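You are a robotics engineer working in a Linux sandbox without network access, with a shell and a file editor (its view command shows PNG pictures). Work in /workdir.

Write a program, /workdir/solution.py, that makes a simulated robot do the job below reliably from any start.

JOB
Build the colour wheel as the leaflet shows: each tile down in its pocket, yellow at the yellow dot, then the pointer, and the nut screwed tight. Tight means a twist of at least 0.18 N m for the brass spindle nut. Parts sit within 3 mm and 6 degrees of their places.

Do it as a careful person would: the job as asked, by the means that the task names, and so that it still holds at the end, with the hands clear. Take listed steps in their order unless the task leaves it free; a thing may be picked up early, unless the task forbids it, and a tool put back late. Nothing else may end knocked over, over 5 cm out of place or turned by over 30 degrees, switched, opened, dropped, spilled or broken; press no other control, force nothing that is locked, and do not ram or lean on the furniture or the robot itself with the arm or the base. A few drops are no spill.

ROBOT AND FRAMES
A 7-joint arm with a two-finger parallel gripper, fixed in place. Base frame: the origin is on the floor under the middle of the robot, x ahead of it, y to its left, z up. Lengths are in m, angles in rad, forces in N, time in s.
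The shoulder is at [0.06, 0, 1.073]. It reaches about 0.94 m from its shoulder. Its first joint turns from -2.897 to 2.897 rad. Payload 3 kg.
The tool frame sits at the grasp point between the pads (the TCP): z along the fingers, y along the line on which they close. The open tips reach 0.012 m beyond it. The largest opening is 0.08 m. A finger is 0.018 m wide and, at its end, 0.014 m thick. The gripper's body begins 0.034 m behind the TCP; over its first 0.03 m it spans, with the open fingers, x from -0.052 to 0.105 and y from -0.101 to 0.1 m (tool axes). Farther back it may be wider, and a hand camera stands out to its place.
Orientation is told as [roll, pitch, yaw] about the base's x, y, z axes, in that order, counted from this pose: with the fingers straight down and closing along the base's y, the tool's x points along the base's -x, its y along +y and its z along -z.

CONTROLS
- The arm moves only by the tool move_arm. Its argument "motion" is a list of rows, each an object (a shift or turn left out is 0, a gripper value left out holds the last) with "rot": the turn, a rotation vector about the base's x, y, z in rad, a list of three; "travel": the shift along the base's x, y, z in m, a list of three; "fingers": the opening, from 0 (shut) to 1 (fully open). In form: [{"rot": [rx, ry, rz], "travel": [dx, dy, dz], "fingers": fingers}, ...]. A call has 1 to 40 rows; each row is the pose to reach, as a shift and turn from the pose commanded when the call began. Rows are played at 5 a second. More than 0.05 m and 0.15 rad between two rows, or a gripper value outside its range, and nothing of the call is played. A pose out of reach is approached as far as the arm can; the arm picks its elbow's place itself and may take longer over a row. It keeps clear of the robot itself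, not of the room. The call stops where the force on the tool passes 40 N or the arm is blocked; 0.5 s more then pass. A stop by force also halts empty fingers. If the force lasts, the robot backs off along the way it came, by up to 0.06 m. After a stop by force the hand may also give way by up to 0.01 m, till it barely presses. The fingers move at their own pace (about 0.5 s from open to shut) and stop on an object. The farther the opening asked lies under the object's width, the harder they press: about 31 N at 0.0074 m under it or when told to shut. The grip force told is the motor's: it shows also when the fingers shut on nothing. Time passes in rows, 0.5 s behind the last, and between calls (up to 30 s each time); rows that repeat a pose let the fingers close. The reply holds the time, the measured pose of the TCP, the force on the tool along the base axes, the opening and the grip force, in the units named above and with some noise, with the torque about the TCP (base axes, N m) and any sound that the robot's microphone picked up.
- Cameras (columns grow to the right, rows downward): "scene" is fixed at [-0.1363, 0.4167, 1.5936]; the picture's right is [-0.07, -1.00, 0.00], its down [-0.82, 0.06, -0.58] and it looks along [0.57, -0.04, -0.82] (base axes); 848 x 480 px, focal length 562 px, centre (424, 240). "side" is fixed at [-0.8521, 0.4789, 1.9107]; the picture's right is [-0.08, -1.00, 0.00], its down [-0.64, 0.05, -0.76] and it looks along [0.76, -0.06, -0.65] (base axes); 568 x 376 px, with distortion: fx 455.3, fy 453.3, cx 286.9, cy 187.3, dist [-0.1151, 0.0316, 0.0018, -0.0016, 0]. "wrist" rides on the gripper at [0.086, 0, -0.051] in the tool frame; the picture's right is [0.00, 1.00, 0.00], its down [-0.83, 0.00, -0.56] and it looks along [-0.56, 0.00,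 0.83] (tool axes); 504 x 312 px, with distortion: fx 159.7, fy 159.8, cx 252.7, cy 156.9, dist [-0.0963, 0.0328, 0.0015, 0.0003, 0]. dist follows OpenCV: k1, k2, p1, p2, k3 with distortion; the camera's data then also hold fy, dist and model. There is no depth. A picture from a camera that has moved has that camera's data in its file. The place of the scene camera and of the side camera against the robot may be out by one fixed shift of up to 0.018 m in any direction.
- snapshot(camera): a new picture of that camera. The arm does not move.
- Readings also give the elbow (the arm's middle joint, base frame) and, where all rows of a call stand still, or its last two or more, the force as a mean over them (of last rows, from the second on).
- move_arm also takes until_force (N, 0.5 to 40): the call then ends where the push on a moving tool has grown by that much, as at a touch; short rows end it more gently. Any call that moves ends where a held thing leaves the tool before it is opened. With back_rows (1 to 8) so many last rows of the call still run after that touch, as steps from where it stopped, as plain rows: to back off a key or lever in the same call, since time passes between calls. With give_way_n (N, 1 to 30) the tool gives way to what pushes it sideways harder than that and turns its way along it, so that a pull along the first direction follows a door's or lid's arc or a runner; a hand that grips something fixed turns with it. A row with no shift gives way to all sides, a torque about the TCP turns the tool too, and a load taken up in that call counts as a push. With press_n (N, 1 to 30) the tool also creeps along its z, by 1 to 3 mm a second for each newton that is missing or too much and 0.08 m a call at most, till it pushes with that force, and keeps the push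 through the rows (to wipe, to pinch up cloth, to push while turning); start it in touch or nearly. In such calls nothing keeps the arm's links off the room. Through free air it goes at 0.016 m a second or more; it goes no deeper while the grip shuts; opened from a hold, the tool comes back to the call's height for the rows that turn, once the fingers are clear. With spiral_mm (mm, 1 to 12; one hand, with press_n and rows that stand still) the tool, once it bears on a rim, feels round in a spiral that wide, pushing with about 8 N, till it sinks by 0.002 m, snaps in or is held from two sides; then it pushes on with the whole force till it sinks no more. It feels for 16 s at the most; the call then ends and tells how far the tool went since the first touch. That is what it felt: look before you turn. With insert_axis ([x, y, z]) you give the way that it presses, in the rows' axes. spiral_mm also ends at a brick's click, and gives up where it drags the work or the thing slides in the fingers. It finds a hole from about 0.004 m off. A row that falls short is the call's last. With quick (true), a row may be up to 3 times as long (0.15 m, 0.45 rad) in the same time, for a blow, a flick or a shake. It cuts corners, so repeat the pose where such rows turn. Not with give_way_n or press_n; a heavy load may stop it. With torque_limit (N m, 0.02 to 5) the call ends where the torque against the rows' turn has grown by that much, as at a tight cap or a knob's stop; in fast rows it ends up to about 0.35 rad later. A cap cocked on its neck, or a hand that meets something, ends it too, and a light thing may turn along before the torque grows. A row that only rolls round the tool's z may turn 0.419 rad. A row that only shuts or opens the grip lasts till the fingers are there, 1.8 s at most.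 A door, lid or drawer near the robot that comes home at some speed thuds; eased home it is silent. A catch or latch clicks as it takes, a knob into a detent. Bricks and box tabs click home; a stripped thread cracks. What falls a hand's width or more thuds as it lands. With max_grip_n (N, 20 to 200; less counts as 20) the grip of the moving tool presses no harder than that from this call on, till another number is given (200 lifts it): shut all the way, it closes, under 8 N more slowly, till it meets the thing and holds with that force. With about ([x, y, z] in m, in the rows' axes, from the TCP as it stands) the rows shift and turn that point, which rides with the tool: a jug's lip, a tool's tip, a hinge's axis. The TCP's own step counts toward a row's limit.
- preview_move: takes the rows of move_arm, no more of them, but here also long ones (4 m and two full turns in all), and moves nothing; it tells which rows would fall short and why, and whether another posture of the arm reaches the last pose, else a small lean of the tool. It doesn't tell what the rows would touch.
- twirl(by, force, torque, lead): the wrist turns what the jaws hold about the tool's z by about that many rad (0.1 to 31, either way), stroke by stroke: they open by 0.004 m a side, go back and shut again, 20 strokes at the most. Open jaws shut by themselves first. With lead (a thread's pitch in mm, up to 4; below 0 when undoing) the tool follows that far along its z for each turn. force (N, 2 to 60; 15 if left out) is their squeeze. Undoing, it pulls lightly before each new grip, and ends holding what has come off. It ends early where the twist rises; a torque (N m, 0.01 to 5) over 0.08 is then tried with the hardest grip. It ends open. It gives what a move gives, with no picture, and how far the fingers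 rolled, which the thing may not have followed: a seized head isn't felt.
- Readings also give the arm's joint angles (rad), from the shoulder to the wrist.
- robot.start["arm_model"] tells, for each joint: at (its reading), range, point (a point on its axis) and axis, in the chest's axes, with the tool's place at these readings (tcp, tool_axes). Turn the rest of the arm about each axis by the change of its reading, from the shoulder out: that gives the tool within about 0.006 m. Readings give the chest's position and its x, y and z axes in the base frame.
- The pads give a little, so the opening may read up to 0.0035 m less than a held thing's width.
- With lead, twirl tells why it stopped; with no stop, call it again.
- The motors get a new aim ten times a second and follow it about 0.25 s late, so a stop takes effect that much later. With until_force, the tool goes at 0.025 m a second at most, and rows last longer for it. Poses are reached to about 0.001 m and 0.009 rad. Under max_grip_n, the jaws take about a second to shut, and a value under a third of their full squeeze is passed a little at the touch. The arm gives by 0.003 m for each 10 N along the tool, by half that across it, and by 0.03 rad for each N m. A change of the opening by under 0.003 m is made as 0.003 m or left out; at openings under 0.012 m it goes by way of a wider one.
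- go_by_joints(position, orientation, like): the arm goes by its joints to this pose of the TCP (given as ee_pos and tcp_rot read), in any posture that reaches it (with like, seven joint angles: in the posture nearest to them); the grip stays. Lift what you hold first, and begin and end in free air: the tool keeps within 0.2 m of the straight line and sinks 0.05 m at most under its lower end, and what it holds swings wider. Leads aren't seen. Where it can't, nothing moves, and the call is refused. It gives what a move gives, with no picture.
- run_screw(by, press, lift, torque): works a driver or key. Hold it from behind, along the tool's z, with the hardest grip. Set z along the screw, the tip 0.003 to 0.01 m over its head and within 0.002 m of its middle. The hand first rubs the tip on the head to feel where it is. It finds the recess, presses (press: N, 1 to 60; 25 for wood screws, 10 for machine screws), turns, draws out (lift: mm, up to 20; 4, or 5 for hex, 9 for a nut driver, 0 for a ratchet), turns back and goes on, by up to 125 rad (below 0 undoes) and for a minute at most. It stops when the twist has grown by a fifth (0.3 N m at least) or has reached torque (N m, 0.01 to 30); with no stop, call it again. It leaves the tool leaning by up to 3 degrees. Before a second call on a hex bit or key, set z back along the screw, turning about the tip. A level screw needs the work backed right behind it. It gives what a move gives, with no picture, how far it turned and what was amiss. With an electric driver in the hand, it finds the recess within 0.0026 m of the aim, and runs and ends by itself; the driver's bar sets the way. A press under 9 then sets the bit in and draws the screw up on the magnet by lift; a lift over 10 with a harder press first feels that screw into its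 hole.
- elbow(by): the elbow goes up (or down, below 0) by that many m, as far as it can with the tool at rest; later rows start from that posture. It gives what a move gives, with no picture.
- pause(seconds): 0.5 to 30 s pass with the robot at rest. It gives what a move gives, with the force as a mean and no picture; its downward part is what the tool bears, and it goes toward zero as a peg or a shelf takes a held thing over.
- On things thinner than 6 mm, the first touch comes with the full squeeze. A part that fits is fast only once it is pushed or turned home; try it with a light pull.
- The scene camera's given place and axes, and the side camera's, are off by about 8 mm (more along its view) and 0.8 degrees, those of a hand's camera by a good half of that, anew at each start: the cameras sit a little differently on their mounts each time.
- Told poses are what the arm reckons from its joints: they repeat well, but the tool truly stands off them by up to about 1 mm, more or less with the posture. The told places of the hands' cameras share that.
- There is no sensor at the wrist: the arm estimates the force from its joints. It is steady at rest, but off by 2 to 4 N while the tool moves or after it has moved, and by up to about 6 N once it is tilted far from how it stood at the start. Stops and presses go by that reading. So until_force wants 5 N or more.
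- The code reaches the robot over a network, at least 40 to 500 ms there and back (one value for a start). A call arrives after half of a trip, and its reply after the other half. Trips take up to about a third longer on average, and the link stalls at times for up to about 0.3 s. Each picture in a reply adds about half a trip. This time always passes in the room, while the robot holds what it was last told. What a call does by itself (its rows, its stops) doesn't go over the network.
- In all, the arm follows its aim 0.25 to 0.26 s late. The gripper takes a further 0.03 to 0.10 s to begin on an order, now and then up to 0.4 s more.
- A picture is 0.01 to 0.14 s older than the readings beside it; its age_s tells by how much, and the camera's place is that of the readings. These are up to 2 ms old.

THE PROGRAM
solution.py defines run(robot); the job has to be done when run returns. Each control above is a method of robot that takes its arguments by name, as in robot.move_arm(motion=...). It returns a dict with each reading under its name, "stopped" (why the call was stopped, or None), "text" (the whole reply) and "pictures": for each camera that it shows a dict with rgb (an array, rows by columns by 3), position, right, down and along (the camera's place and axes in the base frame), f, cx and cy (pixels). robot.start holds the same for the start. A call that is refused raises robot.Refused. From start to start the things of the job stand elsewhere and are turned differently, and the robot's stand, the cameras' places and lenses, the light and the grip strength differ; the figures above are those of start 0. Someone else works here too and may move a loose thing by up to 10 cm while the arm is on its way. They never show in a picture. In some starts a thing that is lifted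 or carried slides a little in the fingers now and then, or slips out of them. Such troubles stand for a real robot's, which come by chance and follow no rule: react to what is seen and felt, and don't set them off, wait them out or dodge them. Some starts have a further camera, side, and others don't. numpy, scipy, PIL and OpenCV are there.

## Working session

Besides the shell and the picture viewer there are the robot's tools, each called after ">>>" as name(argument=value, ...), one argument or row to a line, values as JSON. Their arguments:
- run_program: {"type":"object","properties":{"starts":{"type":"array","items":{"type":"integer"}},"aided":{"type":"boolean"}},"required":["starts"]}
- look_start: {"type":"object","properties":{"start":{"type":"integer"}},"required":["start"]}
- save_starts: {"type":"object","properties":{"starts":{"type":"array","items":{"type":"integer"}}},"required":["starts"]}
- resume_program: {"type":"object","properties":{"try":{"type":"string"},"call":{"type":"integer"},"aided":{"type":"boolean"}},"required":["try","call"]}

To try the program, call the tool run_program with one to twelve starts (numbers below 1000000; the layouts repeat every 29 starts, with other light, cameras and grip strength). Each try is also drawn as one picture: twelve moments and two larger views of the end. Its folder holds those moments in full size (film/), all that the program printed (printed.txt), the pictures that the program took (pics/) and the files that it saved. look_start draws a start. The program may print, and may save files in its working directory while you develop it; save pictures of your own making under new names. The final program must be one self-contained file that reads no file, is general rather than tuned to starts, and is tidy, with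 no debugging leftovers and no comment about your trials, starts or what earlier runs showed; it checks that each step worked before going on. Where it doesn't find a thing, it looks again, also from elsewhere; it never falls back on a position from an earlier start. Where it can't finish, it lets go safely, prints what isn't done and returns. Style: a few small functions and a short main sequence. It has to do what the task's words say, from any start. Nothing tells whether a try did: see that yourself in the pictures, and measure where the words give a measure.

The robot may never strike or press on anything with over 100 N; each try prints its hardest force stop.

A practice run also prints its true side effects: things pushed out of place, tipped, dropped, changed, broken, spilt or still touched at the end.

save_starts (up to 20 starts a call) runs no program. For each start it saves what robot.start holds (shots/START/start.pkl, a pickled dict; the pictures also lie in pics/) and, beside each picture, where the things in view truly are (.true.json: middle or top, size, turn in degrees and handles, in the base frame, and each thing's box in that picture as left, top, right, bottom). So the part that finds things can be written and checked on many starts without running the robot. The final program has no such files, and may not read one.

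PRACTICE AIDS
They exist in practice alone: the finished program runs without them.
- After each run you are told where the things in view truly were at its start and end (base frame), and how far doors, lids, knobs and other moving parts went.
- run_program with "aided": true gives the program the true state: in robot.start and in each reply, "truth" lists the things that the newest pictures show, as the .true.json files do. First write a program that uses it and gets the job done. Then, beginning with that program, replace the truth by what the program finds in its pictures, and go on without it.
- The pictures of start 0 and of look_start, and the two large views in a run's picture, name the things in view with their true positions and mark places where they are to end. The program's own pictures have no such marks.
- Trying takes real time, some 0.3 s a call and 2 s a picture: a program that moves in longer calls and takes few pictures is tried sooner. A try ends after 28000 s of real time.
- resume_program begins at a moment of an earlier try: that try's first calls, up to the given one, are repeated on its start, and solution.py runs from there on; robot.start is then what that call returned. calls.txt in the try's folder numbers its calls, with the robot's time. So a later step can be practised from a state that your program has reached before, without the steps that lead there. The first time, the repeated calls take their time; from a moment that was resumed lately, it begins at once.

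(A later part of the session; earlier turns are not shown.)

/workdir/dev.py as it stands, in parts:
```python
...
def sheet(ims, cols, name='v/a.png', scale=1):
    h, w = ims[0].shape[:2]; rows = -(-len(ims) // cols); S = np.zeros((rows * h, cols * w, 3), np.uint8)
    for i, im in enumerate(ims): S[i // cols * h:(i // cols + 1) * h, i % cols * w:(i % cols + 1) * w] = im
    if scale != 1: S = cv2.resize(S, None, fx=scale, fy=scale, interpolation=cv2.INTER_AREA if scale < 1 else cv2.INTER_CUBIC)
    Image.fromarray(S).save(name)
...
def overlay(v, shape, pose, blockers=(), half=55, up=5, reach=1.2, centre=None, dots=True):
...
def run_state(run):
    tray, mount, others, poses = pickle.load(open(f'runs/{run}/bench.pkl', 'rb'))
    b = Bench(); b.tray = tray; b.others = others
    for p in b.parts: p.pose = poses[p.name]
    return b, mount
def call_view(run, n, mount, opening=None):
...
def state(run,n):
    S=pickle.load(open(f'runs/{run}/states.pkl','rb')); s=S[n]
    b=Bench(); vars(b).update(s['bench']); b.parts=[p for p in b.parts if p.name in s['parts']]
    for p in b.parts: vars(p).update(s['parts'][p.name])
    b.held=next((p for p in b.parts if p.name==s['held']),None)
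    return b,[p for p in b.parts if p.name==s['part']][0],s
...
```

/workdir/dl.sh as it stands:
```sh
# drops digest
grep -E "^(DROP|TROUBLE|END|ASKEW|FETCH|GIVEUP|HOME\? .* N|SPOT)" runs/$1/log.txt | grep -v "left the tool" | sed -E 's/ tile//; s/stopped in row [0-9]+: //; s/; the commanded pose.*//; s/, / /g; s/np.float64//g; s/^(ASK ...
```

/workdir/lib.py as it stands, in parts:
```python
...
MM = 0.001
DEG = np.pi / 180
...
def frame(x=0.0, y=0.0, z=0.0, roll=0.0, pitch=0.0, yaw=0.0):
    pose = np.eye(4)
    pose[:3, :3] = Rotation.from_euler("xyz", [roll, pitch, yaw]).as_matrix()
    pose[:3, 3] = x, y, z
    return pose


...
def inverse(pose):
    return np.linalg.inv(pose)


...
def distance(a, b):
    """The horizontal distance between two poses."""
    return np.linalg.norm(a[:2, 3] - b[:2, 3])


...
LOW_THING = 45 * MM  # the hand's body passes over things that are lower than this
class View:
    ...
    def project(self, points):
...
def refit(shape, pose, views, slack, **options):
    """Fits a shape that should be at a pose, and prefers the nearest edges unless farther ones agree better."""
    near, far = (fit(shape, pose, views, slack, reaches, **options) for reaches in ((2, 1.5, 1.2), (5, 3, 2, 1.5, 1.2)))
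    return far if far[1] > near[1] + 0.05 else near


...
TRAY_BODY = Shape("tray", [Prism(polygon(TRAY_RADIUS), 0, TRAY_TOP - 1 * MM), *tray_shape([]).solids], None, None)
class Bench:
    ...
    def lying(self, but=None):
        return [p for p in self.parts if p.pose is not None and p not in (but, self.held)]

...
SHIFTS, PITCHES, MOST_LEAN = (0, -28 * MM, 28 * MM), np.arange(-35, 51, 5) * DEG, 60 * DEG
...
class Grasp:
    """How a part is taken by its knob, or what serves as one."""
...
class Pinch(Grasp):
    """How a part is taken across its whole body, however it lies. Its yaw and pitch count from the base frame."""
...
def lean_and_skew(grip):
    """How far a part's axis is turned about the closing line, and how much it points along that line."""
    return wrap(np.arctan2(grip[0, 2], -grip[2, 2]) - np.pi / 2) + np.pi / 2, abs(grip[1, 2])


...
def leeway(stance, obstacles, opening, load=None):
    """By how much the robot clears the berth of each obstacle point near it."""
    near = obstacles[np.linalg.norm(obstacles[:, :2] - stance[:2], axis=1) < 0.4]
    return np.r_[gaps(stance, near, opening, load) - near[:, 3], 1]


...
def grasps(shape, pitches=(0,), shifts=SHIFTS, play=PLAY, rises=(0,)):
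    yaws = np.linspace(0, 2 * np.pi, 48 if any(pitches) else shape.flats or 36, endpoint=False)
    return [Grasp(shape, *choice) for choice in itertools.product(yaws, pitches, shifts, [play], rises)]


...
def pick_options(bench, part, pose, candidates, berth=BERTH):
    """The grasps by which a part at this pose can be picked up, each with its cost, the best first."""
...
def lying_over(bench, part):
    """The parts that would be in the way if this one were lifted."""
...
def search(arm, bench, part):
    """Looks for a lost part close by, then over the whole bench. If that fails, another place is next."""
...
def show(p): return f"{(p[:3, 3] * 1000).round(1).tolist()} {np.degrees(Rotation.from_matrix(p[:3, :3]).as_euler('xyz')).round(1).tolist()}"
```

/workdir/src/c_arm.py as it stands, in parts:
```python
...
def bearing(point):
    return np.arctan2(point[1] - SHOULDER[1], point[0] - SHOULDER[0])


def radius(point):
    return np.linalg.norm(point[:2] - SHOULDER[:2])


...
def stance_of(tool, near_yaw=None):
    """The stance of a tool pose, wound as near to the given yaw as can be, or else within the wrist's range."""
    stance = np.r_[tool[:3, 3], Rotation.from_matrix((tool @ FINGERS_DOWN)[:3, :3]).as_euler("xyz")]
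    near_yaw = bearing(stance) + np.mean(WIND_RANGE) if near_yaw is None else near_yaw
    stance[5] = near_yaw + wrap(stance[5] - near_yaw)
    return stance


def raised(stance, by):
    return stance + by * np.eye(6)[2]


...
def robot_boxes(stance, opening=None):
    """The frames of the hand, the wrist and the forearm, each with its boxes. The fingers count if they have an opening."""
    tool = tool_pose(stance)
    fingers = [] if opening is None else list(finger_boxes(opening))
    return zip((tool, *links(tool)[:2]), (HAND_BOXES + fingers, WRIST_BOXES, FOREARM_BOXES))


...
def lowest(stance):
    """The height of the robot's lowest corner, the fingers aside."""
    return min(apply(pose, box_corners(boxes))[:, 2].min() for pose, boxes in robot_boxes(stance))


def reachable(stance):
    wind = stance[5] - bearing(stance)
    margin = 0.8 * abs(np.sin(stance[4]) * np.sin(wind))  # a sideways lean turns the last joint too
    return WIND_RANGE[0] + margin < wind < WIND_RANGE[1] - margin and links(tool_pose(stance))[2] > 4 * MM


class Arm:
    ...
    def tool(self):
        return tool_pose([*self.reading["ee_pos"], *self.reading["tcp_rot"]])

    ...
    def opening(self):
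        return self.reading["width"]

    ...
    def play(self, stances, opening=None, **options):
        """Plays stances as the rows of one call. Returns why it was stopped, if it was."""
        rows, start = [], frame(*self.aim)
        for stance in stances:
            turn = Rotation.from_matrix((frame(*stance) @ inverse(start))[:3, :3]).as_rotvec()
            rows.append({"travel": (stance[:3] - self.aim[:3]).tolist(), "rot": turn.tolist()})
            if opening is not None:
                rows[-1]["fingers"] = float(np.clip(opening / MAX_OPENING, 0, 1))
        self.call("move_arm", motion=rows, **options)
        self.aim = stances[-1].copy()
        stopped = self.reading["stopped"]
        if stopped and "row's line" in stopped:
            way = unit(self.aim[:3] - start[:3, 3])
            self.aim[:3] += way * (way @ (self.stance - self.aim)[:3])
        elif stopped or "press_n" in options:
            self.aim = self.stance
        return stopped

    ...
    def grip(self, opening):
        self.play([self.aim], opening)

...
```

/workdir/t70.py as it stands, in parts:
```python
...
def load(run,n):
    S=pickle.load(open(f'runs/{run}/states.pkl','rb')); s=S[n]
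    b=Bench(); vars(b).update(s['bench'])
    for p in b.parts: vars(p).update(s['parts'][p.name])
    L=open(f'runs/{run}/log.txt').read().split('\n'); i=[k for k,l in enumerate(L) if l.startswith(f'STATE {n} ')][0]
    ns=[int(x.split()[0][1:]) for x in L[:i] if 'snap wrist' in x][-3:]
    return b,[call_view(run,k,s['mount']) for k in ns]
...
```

View /workdir/runs/026_start57/film/09_839s.png

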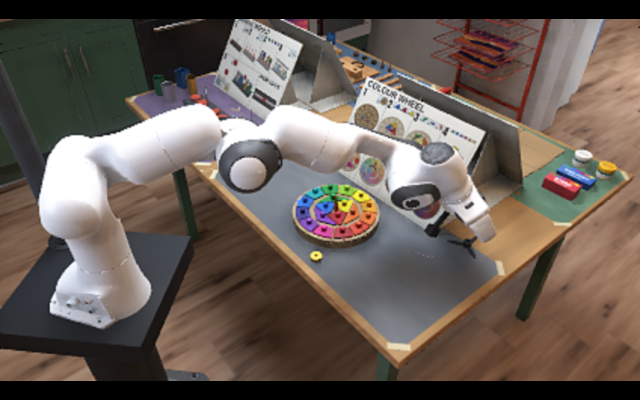

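```bash
cd /workdir && cat > t92.py <<'E'
from dev import *
def per_box(st,pts,op):
    out=[]
    for pose,boxes in robot_boxes(st,op):
        local=pose[:3,:3].T@(pts-pose[:3,3]).T
        for low,high in np.array(boxes)[...,None]*MM:
            be=np.maximum(low-local,local-high); d=np.sqrt((be.clip(0)**2).sum(0))+be.max(0).clip(None,0); i=d.argmin()
            out.append((d[i],len(out),(local[:,i]*1000).round().astype(int).tolist()))
    return [(round(d*1000,1),k,p) for d,k,p in sorted(out)[:3]]
b,part,s=state('026_start57',379)
for z in (0.86,0.84,0.82,0.80): print(57,z,per_box(np.array([0.8875,0.2633,z,0,0.785,3.47]),b.others,0.045))
b,part,s=state('026_start58',250)
for z in (0.92,0.9,0.88,0.86,0.83): print(58,z,per_box(np.array([0.493,0.74,z,0,0.611,3.86]),b.others,0.037))
for z in (0.83,0.8,0.771): print('58 ok',z,per_box(np.array([0.4918,0.7402,z,0.01,0.873,3.355]),b.others,0.037))
E
python3 t92.py; python3 - <<'E'
import json,glob
for s in (28,0):
  for f in glob.glob(f'/workdir/shots/{s}/pics/*.true.json'):
    print(s,f.split('/')[-1],[t['name'] for t in json.load(open(f))['things'] if 'tile' not in t['name']])
E
```

```text
57 0.86 [(np.float64(0.9), 0, [19, -99, -33]), (np.float64(14.8), 1, [34, -111, -43]), (np.float64(26.0), 8, [-8, -77, -17])]
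57 0.84 [(np.float64(-7.3), 0, [14, -90, -41]), (np.float64(5.6), 1, [35, -107, -54]), (np.float64(22.3), 8, [-12, -73, -24])]
57 0.82 [(np.float64(-13.9), 0, [1, -88, -48]), (np.float64(-3.1), 1, [25, -97, -58]), (np.float64(18.6), 8, [-11, -69, -35])]
57 0.8 [(np.float64(-21.7), 0, [0, -79, -60]), (np.float64(-11.0), 1, [11, -90, -66]), (np.float64(13.7), 8, [-16, -63, -34])]
58 0.92 [(np.float64(-20.6), 0, [1, 62, -58]), (np.float64(-14.2), 1, [16, 83, -69]), (np.float64(14.2), 7, [-2, 61, -9])]
58 0.9 [(np.float64(-22.0), 0, [0, 80, -68]), (np.float64(-21.3), 1, [10, 67, -76]), (np.float64(14.2), 7, [-1, 61, -10])]
58 0.88 [(np.float64(-22.5), 1, [-10, 77, -78]), (np.float64(-21.8), 0, [0, 63, -71]), (np.float64(14.2), 7, [0, 61, -12])]
58 0.86 [(np.float64(-22.3), 1, [5, 63, -77]), (np.float64(-20.7), 0, [1, 63, -72]), (np.float64(14.2), 7, [-2, 61, -9])]
58 0.83 [(np.float64(-22.3), 1, [5, 63, -77]), (np.float64(-20.7), 0, [1, 63, -72]), (np.float64(14.2), 7, [-2, 61, -9])]
58 ok 0.83 [(np.float64(-8.1), 0, [2, 94, -43]), (np.float64(-6.8), 1, [25, 94, -62]), (np.float64(21.9), 7, [16, 66, 1])]
58 ok 0.8 [(np.float64(-8.1), 0, [2, 94, -43]), (np.float64(-7.1), 1, [-9, 95, -66]), (np.float64(21.9), 7, [16, 66, 1])]
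58 ok 0.771 [(np.float64(-8.1), 0, [1, 94, -42]), (np.float64(-7.1), 1, [-10, 95, -65]), (np.float64(22.0), 7, [15, 66, 2])]
28 000_wrist.true.json []
28 000_side.true.json []
28 000_scene.true.json []
0 000_wrist.true.json []
0 000_side.true.json []
0 000_scene.true.json []
```

```bash
cd /workdir && cat > t93.py <<'E'
from dev import *
runs=sorted(d.split('/')[1] for d in glob.glob('runs/0*_start*/bench.pkl') if int(d[5:8])>=18)
runs=runs[int(sys.argv[1])::2]
for run in runs:
    try: b,m=run_state(run)
    except Exception as e: print(run,'ERR',e); continue
    b.height=b.tray[2,3]
    tall=b.others[b.others[:,2]>b.height+LOW_THING]
    for part in b.parts:
        if part.pose is None or radius(part.pose[:,3])<0.76: continue
        if np.linalg.norm(tall[:,:2]-part.pose[:2,3],axis=1).min()>0.13: continue
        obs=np.c_[tall,np.zeros(len(tall))]; obs=obs[np.linalg.norm(obs[:,:2]-part.pose[:2,3],axis=1)<0.3]; best=(-1,None)
        for g in grasps(part.shape,PITCHES):
            st=stance_of(part.pose@g.tool())
            if not reachable(st) or lowest(st)<b.height+4*MM: continue
            room=min(leeway(raised(st,by),obs,g.opening()).min() for by in (0,.03,.06))
            if room>best[0]: best=(room,g,st)
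            if room>0.02: break
        if best[0]<0.02:
            room,g,st=best
            print(int(run.split('start')[1])%29,run,part.name,f"r={radius(part.pose[:,3]):.3f} room {room*1000:.1f} pitch {g.pitch/DEG:.0f} shift {g.shift} wind {np.degrees(st[5]-bearing(st)):.0f}",flush=True)
E
(OMP_NUM_THREADS=1 python3 t93.py 0 > o0.txt & OMP_NUM_THREADS=1 python3 t93.py 1 > o1.txt; wait); cat o0.txt o1.txt | sort -n; ls runs | grep -E "^0(18|19|2[0-9])" | sed -E 's/.*start//' | awk '{print $1%29}' | sort -n | uniq -c | awk '{printf "%s:%s ", $2,$1}'
```

```text
0 018_start0 blue ring tile r=0.865 room -1.4 pitch 50 shift -0.028 wind 144
0 026_start58 blue ring tile r=0.863 room -1.3 pitch 45 shift -0.028 wind 145
3 023_start32 pointer r=0.843 room 7.6 pitch -20 shift 0.028 wind 67
3 026_start61 pointer r=0.841 room 13.0 pitch -25 shift 0.028 wind 66
4 023_start33 pointer r=0.814 room 17.2 pitch -30 shift 0.028 wind 88
4 026_start62 pointer r=0.816 room 19.1 pitch -30 shift 0.028 wind 88
9 025_start38 blue ring tile r=0.824 room 16.4 pitch 50 shift -0.028 wind 121
11 025_start40 amber ring tile r=0.871 room 14.4 pitch 50 shift 0 wind 136
12 018_start12 pointer r=0.872 room 18.5 pitch -30 shift 0.028 wind 44
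26 026_start55 red ring tile r=0.885 room -4.1 pitch 40 shift -0.028 wind 168
28 021_start28 pointer r=0.879 room -7.8 pitch -30 shift 0.028 wind 37
28 026_start57 pointer r=0.876 room -6.1 pitch -30 shift 0.028 wind 37
0:2 1:2 2:2 3:2 4:2 5:3 6:3 7:1 8:1 9:1 10:3 11:1 12:2 13:2 14:2 15:2 16:2 17:2 18:2 19:2 20:2 21:2 22:2 23:2 24:2 25:2 26:1 27:2 28:2 
```

```bash
cd /workdir && n=$(grep -n "PICKED vermilion" runs/026_start62/log.txt | head -1 | cut -d: -f1); tail -n +$((n-8)) runs/026_start62/log.txt | sed -e 's/np.float64//g' -e 's/ q=\[[^]]*\]//' -e 's/move_arm/mv/' -e 's/stopped in row/row/' -e 's/(the readings.*//' | grep -v -E "^  (seen|fit)" | cut -c1-200 | head -48; grep -E "^(STATE|FETCH|ASKEW)" runs/026_start62/log.txt | tail -32 | cut -c1-110 | head -14
```

```text
#292 mv 7  t=623.0 p=[0.6531, 0.1188, 0.8267] r=[-0.003, 0.0, -0.108] F=[-1.8, 0.2, 1.3] Tz=-0.02 w=0.0354  
#293 snap wrist
#294 mv 1 {'until_force': 8} t=625.7 p=[0.6537, 0.1178, 0.797] r=[0.002, 0.0, -0.113] F=[-1.4, -0.6, 1.5] Tz=0.06 w=0.0354  
#295 mv 1 {'until_force': 8} t=627.8 p=[0.6536, 0.1178, 0.7674] r=[0.002, 0.0, -0.113] F=[-1.0, 0.3, 1.8] Tz=0.11 w=0.0354  
#296 mv 1  t=629.1 p=[0.6535, 0.1178, 0.7671] r=[0.002, 0.0, -0.113] F=[-0.9, 0.2, 2.1] Tz=0.12 w=0.0112  
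#297 mv 3  t=630.5 p=[0.6533, 0.1175, 0.8268] r=[0.0, 0.002, -0.113] F=[-0.3, -0.5, 0.3] Tz=-0.05 w=0.0119  
PICKED vermilion ring tile [0.0, 0.0] 0 w=0.0119
#298 mv 8  t=634.2 p=[0.6698, -0.0499, 0.8301] r=[0.002, 0.0, -0.113] F=[-1.8, 0.2, 0.5] Tz=-0.04 w=0.0112  
#299 mv 11  t=637.2 p=[0.6694, -0.0508, 0.8295] r=[0.002, 0.0, -1.566] F=[-0.7, -0.1, 0.9] Tz=0.18 w=0.0105  
#300 mv 5  t=639.5 p=[0.6195, -0.1429, 0.8294] r=[0.0, 0.0, -1.573] F=[-0.5, -1.1, 0.5] Tz=-0.08 w=0.0109  
#301 snap wrist
GRIP vermilion ring tile 0.33/0.65 [0.3, 0.2, 8.4] [-0.1, -0.5, 3.5]
  tray [0.4, 0.0, -0.1] [0.0, 0.0, 0.0]
#302 mv 1  t=642.0 p=[0.6203, -0.1438, 0.8347] r=[0.005, 0.007, -1.506] F=[-1.3, -1.5, -0.2] Tz=-0.01 w=0.0109  
#303 mv 2  t=643.2 p=[0.6211, -0.1443, 0.8112] r=[0.005, 0.009, -1.508] F=[-0.3, -1.3, 6.6] Tz=0.09 w=0.0109  
#304 mv 4  t=644.9 p=[0.6219, -0.1471, 0.8082] r=[0.009, 0.007, -1.51] F=[-1.5, -4.6, 12.4] Tz=0.15 w=0.0109  
SPIRAL row 5: it sank and bears again, or is held from two sides; the commanded pose is now the measured one
#305 mv 5 {'press_n': 8, 'spiral_mm': 3} t=653.4 p=[0.6255, -0.1472, 0.7933] r=[0.0, 0.009, -1.525] F=[-1.2, 0.3, 1.6] Tz=0.01 w=0.0105 STOP row 5: it sank and bears again, or is held from two sides; 
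#306 mv 1  t=654.7 p=[0.6254, -0.1472, 0.7944] r=[0.0, 0.009, -1.525] F=[-1.0, 0.4, 1.2] Tz=0.01 w=0.0207  
#307 mv 3  t=656.2 p=[0.6252, -0.1474, 0.8342] r=[0.002, 0.009, -1.524] F=[-0.2, -0.3, 0.3] Tz=0.0 w=0.0207  
#308 snap wrist
  tray [-0.1, 0.1, 0.2] [0.0, 0.0, 0.1]
HOME? vermilion ring tile N 0.33 [-0.1, 0.0, -1.2] [-0.3, -0.9, 0.2]
TROUBLE the vermilion ring tile does not seem to sit right
#309 mv 2  t=658.6 p=[0.6251, -0.1475, 0.8663] r=[0.002, 0.009, -1.525] F=[-1.9, -0.1, 0.5] Tz=-0.02 w=0.0207  
STATE 309 vermilion ring tile try 2
#310 mv 1  t=660.2 p=[0.6253, -0.1469, 0.8809] r=[0.002, 0.009, -1.525] F=[-1.5, 0.2, 1.2] Tz=-0.05 w=0.0796  
#311 mv 1  t=661.3 p=[0.6152, -0.144, 0.8807] r=[-0.004, 0.002, -1.452] F=[-0.5, 0.2, 1.1] Tz=-0.02 w=0.0796  
#312 snap wrist
#313 mv 16  t=666.1 p=[0.616, -0.1446, 0.8809] r=[0.0, 0.003, 0.651] F=[-1.4, 0.5, 0.3] Tz=0.04 w=0.0796  
#314 snap wrist
#315 mv 16  t=670.9 p=[0.6159, -0.1442, 0.8807] r=[0.004, -0.002, 2.747] F=[-0.8, -0.3, 1.6] Tz=-0.09 w=0.0796  
#316 snap wrist
  tray [-0.3, 0.0, -0.3] [0.0, 0.0, -0.0]
HOME? vermilion ring tile N 0.34 [-1.0, 0.2, -0.1] [0.6, 1.0, 0.1]
ASKEW vermilion ring tile [3.8, -71.1, 49.3] [-179.6, 31.0, 94.6] 12s
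STATE 316 vermilion ring tile try 3
FETCH vermilion ring tile r=0.576 None 21.8s
FETCH red ring tile r=0.530 ('Grasp', 127, 0, 0, 0.016, 0, [0.0, 0.0]) 15.1s
#317 mv 19  t=706.1 p=[0.5729, -0.1301, 0.8813] r=[0.002, -0.002, 0.125] F=[-0.8, -0.3, 0.3] Tz=0.07 w=0.0289  
#318 mv 1  t=707.2 p=[0.573, -0.1312, 0.8513] r=[0.002, -0.001, 0.131] F=[-1.4, 0.1, 1.0] Tz=0.05 w=0.0289  
#319 mv 1 {'until_force': 8} t=709.3 p=[0.5729, -0.1313, 0.821] r=[0.002, -0.001, 0.131] F=[-1.3, -1.2, 1.8] Tz=0.11 w=0.0289  
#320 mv 1 {'until_force': 8} t=711.4 p=[0.5732, -0.131, 0.7905] r=[0.002, -0.001, 0.131] F=[-1.3, -0.8, 1.9] Tz=-0.01 w=0.0289  
#321 mv 1  t=712.6 p=[0.5731, -0.131, 0.7905] r=[0.004, -0.001, 0.131] F=[-1.5, -0.7, 1.7] Tz=-0.01 w=0.0122  
#322 mv 4  t=714.3 p=[0.5726, -0.1307, 0.8501] r=[0.004, 0.0, 0.131] F=[-1.5, -0.8, 0.1] Tz=-0.12 w=0.0122  
PICKED red ring tile [127.0, 0.0] 0 w=0.0122
PLAN red ring tile [519.9, -190.1, 740.1] [0.0, 0.0, -128.2] (160, 0) 2.7s
SPOT [519.9, -190.1, 740.1] [0.0, 0.0, -128.2] 2.8s
ASKEW vermilion ring tile [3.8, -71.2, 49.6] [179.7, 31.7, 92.8] 9s
STATE 515 vermilion ring tile try 10
FETCH vermilion ring tile r=0.577 None 18.8s
FETCH red ring tile r=0.530 ('Grasp', 292, 0, 0, 0.016, 0, [0.0, 0.0]) 11.6s
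STATE 527 red ring tile try 4
STATE 543 vermilion ring tile try 11
ASKEW vermilion ring tile [4.9, -70.8, 49.8] [-179.8, 31.6, 92.8] 9s
STATE 551 vermilion ring tile try 12
FETCH vermilion ring tile r=0.578 None 19.0s
FETCH red ring tile r=0.530 ('Grasp', 112, 0, 0, 0.016, 0, [-0.0, 0.0]) 13.4s
STATE 564 red ring tile try 5
STATE 580 vermilion ring tile try 13
ASKEW vermilion ring tile [5.0, -70.8, 49.8] [179.3, 31.5, 92.4] 9s
STATE 587 vermilion ring tile try 14
```

```bash
cd /workdir && cat > t94.py <<'E'
from dev import *
run='026_start62'
b,part,s=state(run,316)
ims=[]
for n in (301,308,312,314,316):
    v=call_view(run,n,s['mount'])
    if n==301: pose=frame(0.6195,-0.1429,0.80)
    else: pose=part.pose
    ims.append(overlay(v,part.shape,part.pose,half=45,up=4,dots=n>308,centre=v.project(pose[:3,3]+[0,0,-0.005])))
v=call_view(run,301,s['mount']); ims.append(cv2.resize(v.rgb[60:312,126:378],(360,360)))
sheet(ims,3)
E
rm -f v/a.png; python3 t94.py
```

```text
(no output)
```

View /workdir/v/a.png

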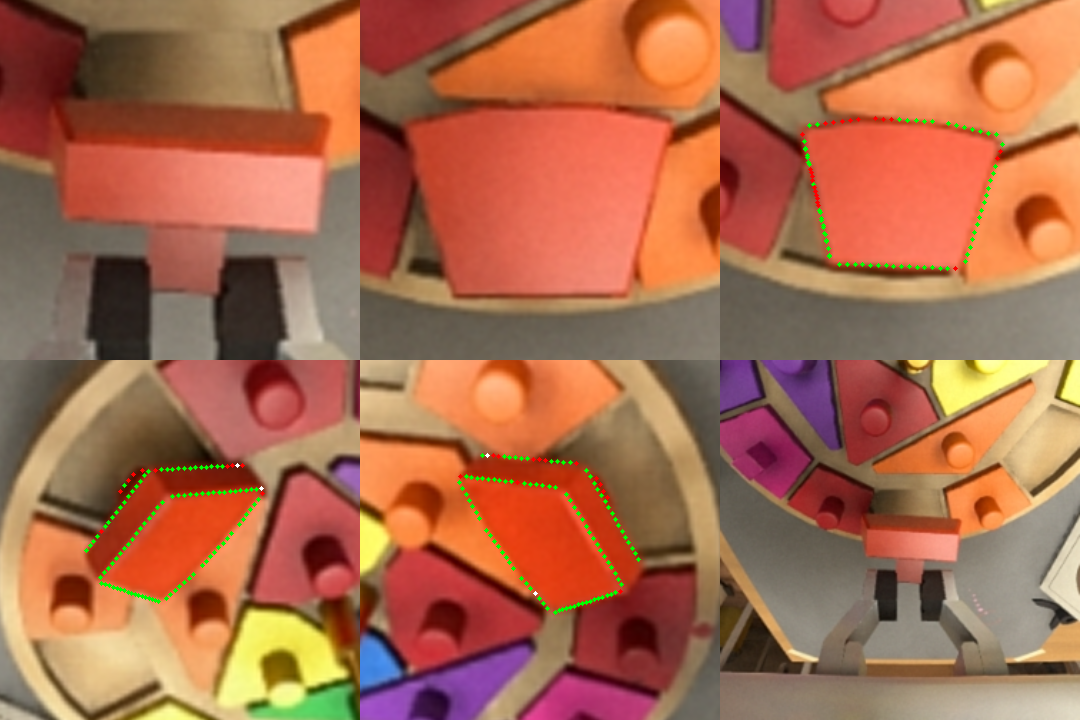

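```bash
cd /workdir && n=$(grep -n "STATE 316" runs/026_start62/log.txt | head -1 | cut -d: -f1); tail -n +$n runs/026_start62/log.txt | grep -E "^(STATE|FETCH|ASKEW|TROUBLE|SPOT|HOME)" | sed -e 's/ tile//' | cut -c1-100 | head -46
```

```text
STATE 316 vermilion ring try 3
FETCH vermilion ring r=0.576 None 21.8s
FETCH red ring r=0.530 ('Grasp', 127, 0, 0, 0.016, 0, [0.0, 0.0]) 15.1s
SPOT [519.9, -190.1, 740.1] [0.0, 0.0, -128.2] 2.8s
STATE 328 vermilion ring try 4
HOME? vermilion ring N 0.49 [0.3, 1.2, -1.2] [0.2, 2.2, 0.3]
ASKEW vermilion ring [3.5, -71.3, 49.6] [-179.9, 31.8, 93.3] 11s
STATE 336 vermilion ring try 5
FETCH vermilion ring r=0.576 None 20.1s
FETCH red kite r=0.550 ('Grasp', 217, 0, 0, 0.016, 0, [-0.0, 0.0]) 14.3s
SPOT [659.9, -210.0, 740.1] [0.0, 0.0, -131.3] 3.0s
STATE 348 vermilion ring try 6
HOME? vermilion ring N 0.48 [0.3, 1.2, -1.3] [-0.0, 2.3, 0.1]
ASKEW vermilion ring [3.5, -71.3, 49.7] [-179.6, 31.7, 93.2] 10s
STATE 356 vermilion ring try 7
FETCH vermilion ring r=0.576 None 16.1s
FETCH yellow kite r=0.592 ('Grasp', 322, 0, 0, 0.016, 0, [0.0, 0.0]) 11.9s
SPOT [659.8, 109.9, 740.1] [0.0, 0.0, 15.2] 2.2s
STATE 370 vermilion ring try 8
HOME? vermilion ring N 0.46 [0.2, 1.2, -1.2] [-0.1, 2.3, 0.0]
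TROUBLE the vermilion ring was not found
STATE 407 yellow kite try 2
HOME? yellow kite Y 0.92 [-0.2, 0.8, -0.7] [0.1, 0.8, 0.0]
STATE 426 red kite try 2
HOME? red kite Y 0.90 [-0.2, 0.6, -0.3] [-0.7, -0.5, -0.2]
STATE 445 red ring try 3
HOME? red ring Y 0.86 [0.3, 0.1, -0.2] [0.2, -0.7, 0.5]
STATE 460 teal ring try 1
HOME? teal ring Y 0.93 [-0.4, 0.2, -0.9] [-0.3, -0.4, 0.2]
STATE 477 amber ring try 1
HOME? amber ring Y 0.89 [-0.0, -0.4, 0.1] [-0.1, -0.6, -0.2]
STATE 492 lime ring try 1
HOME? lime ring Y 0.94 [0.4, -0.2, -0.1] [-1.0, 0.3, -0.8]
STATE 507 vermilion ring try 9
HOME? vermilion ring N 0.44 [0.2, 0.2, 0.9] [-1.1, 1.9, -0.9]
ASKEW vermilion ring [3.8, -71.2, 49.6] [179.7, 31.7, 92.8] 9s
STATE 515 vermilion ring try 10
FETCH vermilion ring r=0.577 None 18.8s
FETCH red ring r=0.530 ('Grasp', 292, 0, 0, 0.016, 0, [0.0, 0.0]) 11.6s
SPOT [519.9, -190.4, 740.1] [0.0, 0.0, -128.2] 2.4s
STATE 527 red ring try 4
HOME? red ring Y 0.84 [0.3, -0.4, 0.5] [1.7, -0.8, -0.9]
STATE 543 vermilion ring try 11
HOME? vermilion ring N 0.40 [0.3, 0.1, 1.0] [-0.6, 1.2, -1.1]
ASKEW vermilion ring [4.9, -70.8, 49.8] [-179.8, 31.6, 92.8] 9s
STATE 551 vermilion ring try 12
```

```bash
cd /workdir && cat runs/026_*/log.txt | grep "^GRIP" | sed -E 's/.* ([0-9.]+)\/([0-9.]+) \[(.*)\] \[(.*)\]/\1 \2 \3 \4/; s/,//g' > o0.txt; python3 - <<'E'
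import numpy as np
a=np.loadtxt('/workdir/o0.txt'); print(len(a)); print(np.percentile(a[:,0],[0,1,2,5,10,25,50]).round(2),np.percentile(a[:,1],[0,1,2,5,10,25,50]).round(2))
for r in a[(a[:,0]<0.66)|(abs(a[:,4])>2.5)]: print(r)
E
cat > t95.py <<'E'
from dev import *
import re
def cases(run):
    L=open(f'runs/{run}/log.txt').read().split('\n')
    for i,l in enumerate(L):
        if l.startswith('GRIP'):
            n=int(L[i-1].split()[0][1:]); st=[int(x.split()[1]) for x in L[:i] if x.startswith('STATE')][-1]
            pk=[x for x in L[:i] if x.startswith('PICKED')][-1]; yaw,pitch=eval(re.search(r'\[.*\]',pk)[0])
            b,part,s=state(run,st); part=[p for p in b.parts if l.startswith('GRIP '+p.name)][0]
            b.held=part; b.grip=inverse(Grasp(part.shape,yaw*DEG,pitch*DEG,0,0,0).tool(shut=True)); b.grip[1,3]+=b.jaws_middle; b.grip_is_sure=True
            yield l,b,call_view(run,n,s['mount'])
if __name__=='__main__':
  for l,b,v in cases('026_start62'):
    if 'vermilion' in l:
        for dz in (0,4,8):
            for p in (-0.75,-0.5,-0.25,0,0.25,0.5,0.75):
                g=frame(z=8*MM,pitch=p)@frame(z=(dz-8)*MM)@b.grip
                pose,ag=refit(b.held.shape,v.tool@g,[v],[2.5*MM,0.6*MM,2*MM,0.001,0.1,0.08],blockers=[(TRAY_BODY,b.tray)],pivot=v.tool)
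                print(dz,p,round(ag,2),show(inverse(v.tool)@pose@inverse(b.grip)))
E
python3 t95.py
```

```text
248
[0.17 0.36 0.57 0.61 0.66 0.74 0.84] [0.59 0.64 0.66 0.69 0.71 0.76 0.87]
[ 0.62  0.75 -1.8  -0.6   1.7   0.    0.1   0.3 ]
[0.6  0.71 0.1  0.   0.2  0.3  2.3  2.4 ]
[ 0.64  0.64  1.8   0.6  -0.8  -0.    0.2  -0.1 ]
[ 0.61  0.69  0.2  -0.5  -0.7   0.    0.9  -0.5 ]
[ 0.17  0.83  1.1   0.2   6.3  -0.   -0.4   2.4 ]
[ 0.58  0.59  1.8   0.1  -1.6  -0.   -0.   -0.5 ]
[ 0.63  0.67  0.6   0.7  -0.   -0.    0.6   0.5 ]
[ 0.61  0.73  0.7   0.2  -0.9   0.   -0.4  -1.3 ]
[ 0.63  0.76 -1.1   0.1   1.3  -0.    0.3  -0.1 ]
[ 0.55  0.75  0.7   0.2  -1.7   0.2   1.9   1.2 ]
[ 0.74  0.89  0.5  -0.1  10.    0.   -0.3  -0.9 ]
[ 0.61  0.7   0.2  -0.1  -0.4   0.1   0.3   0.6 ]
[ 0.62  0.62  1.6   0.6  -1.3  -0.    0.3   0.  ]
[ 0.21  0.72  0.7   0.    5.8  -0.    1.5   0.1 ]
[ 0.61  0.67  0.8  -0.   -0.4   0.    0.8  -1.  ]
[ 0.93  0.98  0.7  -0.    3.8  -0.   -0.3   3.4 ]
[ 0.57  0.7  -0.6  -0.1  -0.4   0.   -0.3  -1.2 ]
[ 0.62  0.67 -0.7   1.    0.1  -0.    0.1   1.8 ]
[ 0.4  0.8 -0.8  0.2  8.7 -0.   0.3  7.2]
[ 0.61  0.78  0.1   0.2  -0.9  -0.3   2.   -0.4 ]
[ 0.59  0.72  0.6   0.   -1.    0.2   1.8   1.6 ]
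[ 0.33  0.65  0.3   0.2   8.4  -0.1  -0.5   3.5 ]
[ 0.59  0.71  1.2   0.2  -1.1  -0.2   1.6  -1.4 ]
[ 0.62  0.76 -0.2  -0.5   0.2  -0.    0.2  -0.8 ]
[ 0.63  0.64 -0.3   0.5   0.   -0.    0.3   2.  ]
[ 0.91  0.91  1.7  -0.3   3.   -0.   -0.7  -0.3 ]
[ 0.64  0.66 -0.8   0.4  -0.1  -0.   -0.2   0.2 ]
0 -0.75 0.6 [8.8, 0.2, 3.2] [0.0, -38.7, 4.4]
0 -0.5 0.6 [6.5, -0.2, 2.8] [0.0, -29.4, 4.0]
0 -0.25 0.54 [1.6, 0.1, 1.2] [-0.0, -21.4, 4.3]
0 0 0.45 [-1.7, -0.0, -1.3] [-0.0, -1.1, 4.4]
0 0.25 0.35 [-2.1, -0.4, -0.5] [0.0, 15.7, -0.1]
0 0.5 0.77 [-1.2, -0.4, 2.7] [0.0, 36.9, 4.1]
0 0.75 0.53 [-2.8, 0.4, 2.2] [-0.0, 47.3, 2.1]
4 -0.75 0.52 [5.5, 0.3, 6.6] [-0.0, -37.7, 4.3]
4 -0.5 0.63 [3.5, 0.2, 6.1] [-0.0, -29.0, 3.9]
4 -0.25 0.56 [3.1, -0.3, 4.1] [0.0, -16.3, 4.5]
4 0 0.64 [3.3, 0.6, 4.0] [-0.0, 7.7, 3.7]
4 0.25 0.65 [2.4, 0.3, 5.2] [-0.0, 9.1, 3.6]
4 0.5 0.81 [-1.6, -0.3, 3.2] [0.0, 37.1, 4.1]
4 0.75 0.88 [-1.4, -0.4, 5.0] [0.0, 41.8, 3.9]
8 -0.75 0.61 [2.3, 0.0, 10.3] [-0.0, -37.8, 4.3]
8 -0.5 0.72 [0.8, 0.0, 9.1] [-0.0, -29.1, 3.5]
8 -0.25 0.73 [-0.0, -0.1, 9.5] [-0.0, -27.6, 3.4]
8 0 0.67 [1.2, 0.5, 6.6] [-0.0, 9.0, 3.6]
8 0.25 0.61 [-0.0, 0.4, 8.2] [-0.0, 10.7, 3.7]
8 0.5 0.63 [2.0, 1.4, 7.2] [-0.0, 29.2, 4.3]
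8 0.75 0.9 [-1.2, -0.3, 4.9] [-0.0, 41.9, 4.6]
```

```bash
cd /workdir && cat > t96.py <<'E'
from dev import *
for n in (316,336):
    b,part,s=state('026_start62',n)
    print(n,[o.name for o in lying_over(b,part)], [(o.name,[q.name for q in lying_over(b,o)]) for o in b.lying(part) if distance(o.pose,part.pose)<0.07])
    for rise in (0,5,10,14):
        t=time.time()
        ch=itertools.product(np.arange(48)*7.5*DEG,np.arange(-50,31,10)*DEG,[0],[8*MM],[rise*MM])
        c=[Pinch(part.shape,*x,part.pose) for x in ch]
        o=pick_options(b,part,part.pose,c)
        print(rise,len(o),[(round(k,1),round(g.yaw/DEG),round(g.pitch/DEG),round(g.opening()*1000),np.round(lean_and_skew(inverse(g.tool())),1).tolist()) for k,g in o[:4]],round(time.time()-t))
E
python3 t96.py
```

```text
316 [] [('red kite tile', []), ('orange triangle tile', ['vermilion ring tile']), ('red ring tile', []), ('orange ring tile', ['vermilion ring tile'])]
0 0 [] 3
5 0 [] 3
10 22 [(np.float64(27.0), 120, -20, 63, [2.3, 0.2]), (np.float64(37.0), 52, 0, 65, [2.7, 0.3]), (np.float64(37.3), 45, 0, 64, [2.8, 0.4]), (np.float64(37.8), 52, -10, 65, [2.5, 0.3])] 4
14 48 [(np.float64(26.3), 52, -40, 65, [2.0, 0.3]), (np.float64(26.3), 112, -30, 61, [2.1, 0.2]), (np.float64(26.9), 120, -30, 63, [2.1, 0.2]), (np.float64(27.0), 45, -40, 64, [2.1, 0.4])] 4
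336 [] [('red kite tile', []), ('orange triangle tile', ['vermilion ring tile']), ('orange ring tile', ['vermilion ring tile'])]
0 0 [] 3
5 0 [] 4
10 42 [(np.float64(24.6), 112, -30, 61, [2.1, 0.2]), (np.float64(25.3), 120, -30, 63, [2.1, 0.2]), (np.float64(25.5), 112, -20, 61, [2.3, 0.2]), (np.float64(26.4), 120, -20, 63, [2.3, 0.2])] 4
14 63 [(np.float64(25.2), 60, -40, 64, [2.0, 0.3]), (np.float64(25.6), 112, -30, 61, [2.1, 0.2]), (np.float64(25.8), 52, -40, 65, [2.0, 0.3]), (np.float64(26.4), 120, -30, 63, [2.1, 0.2])] 4
```

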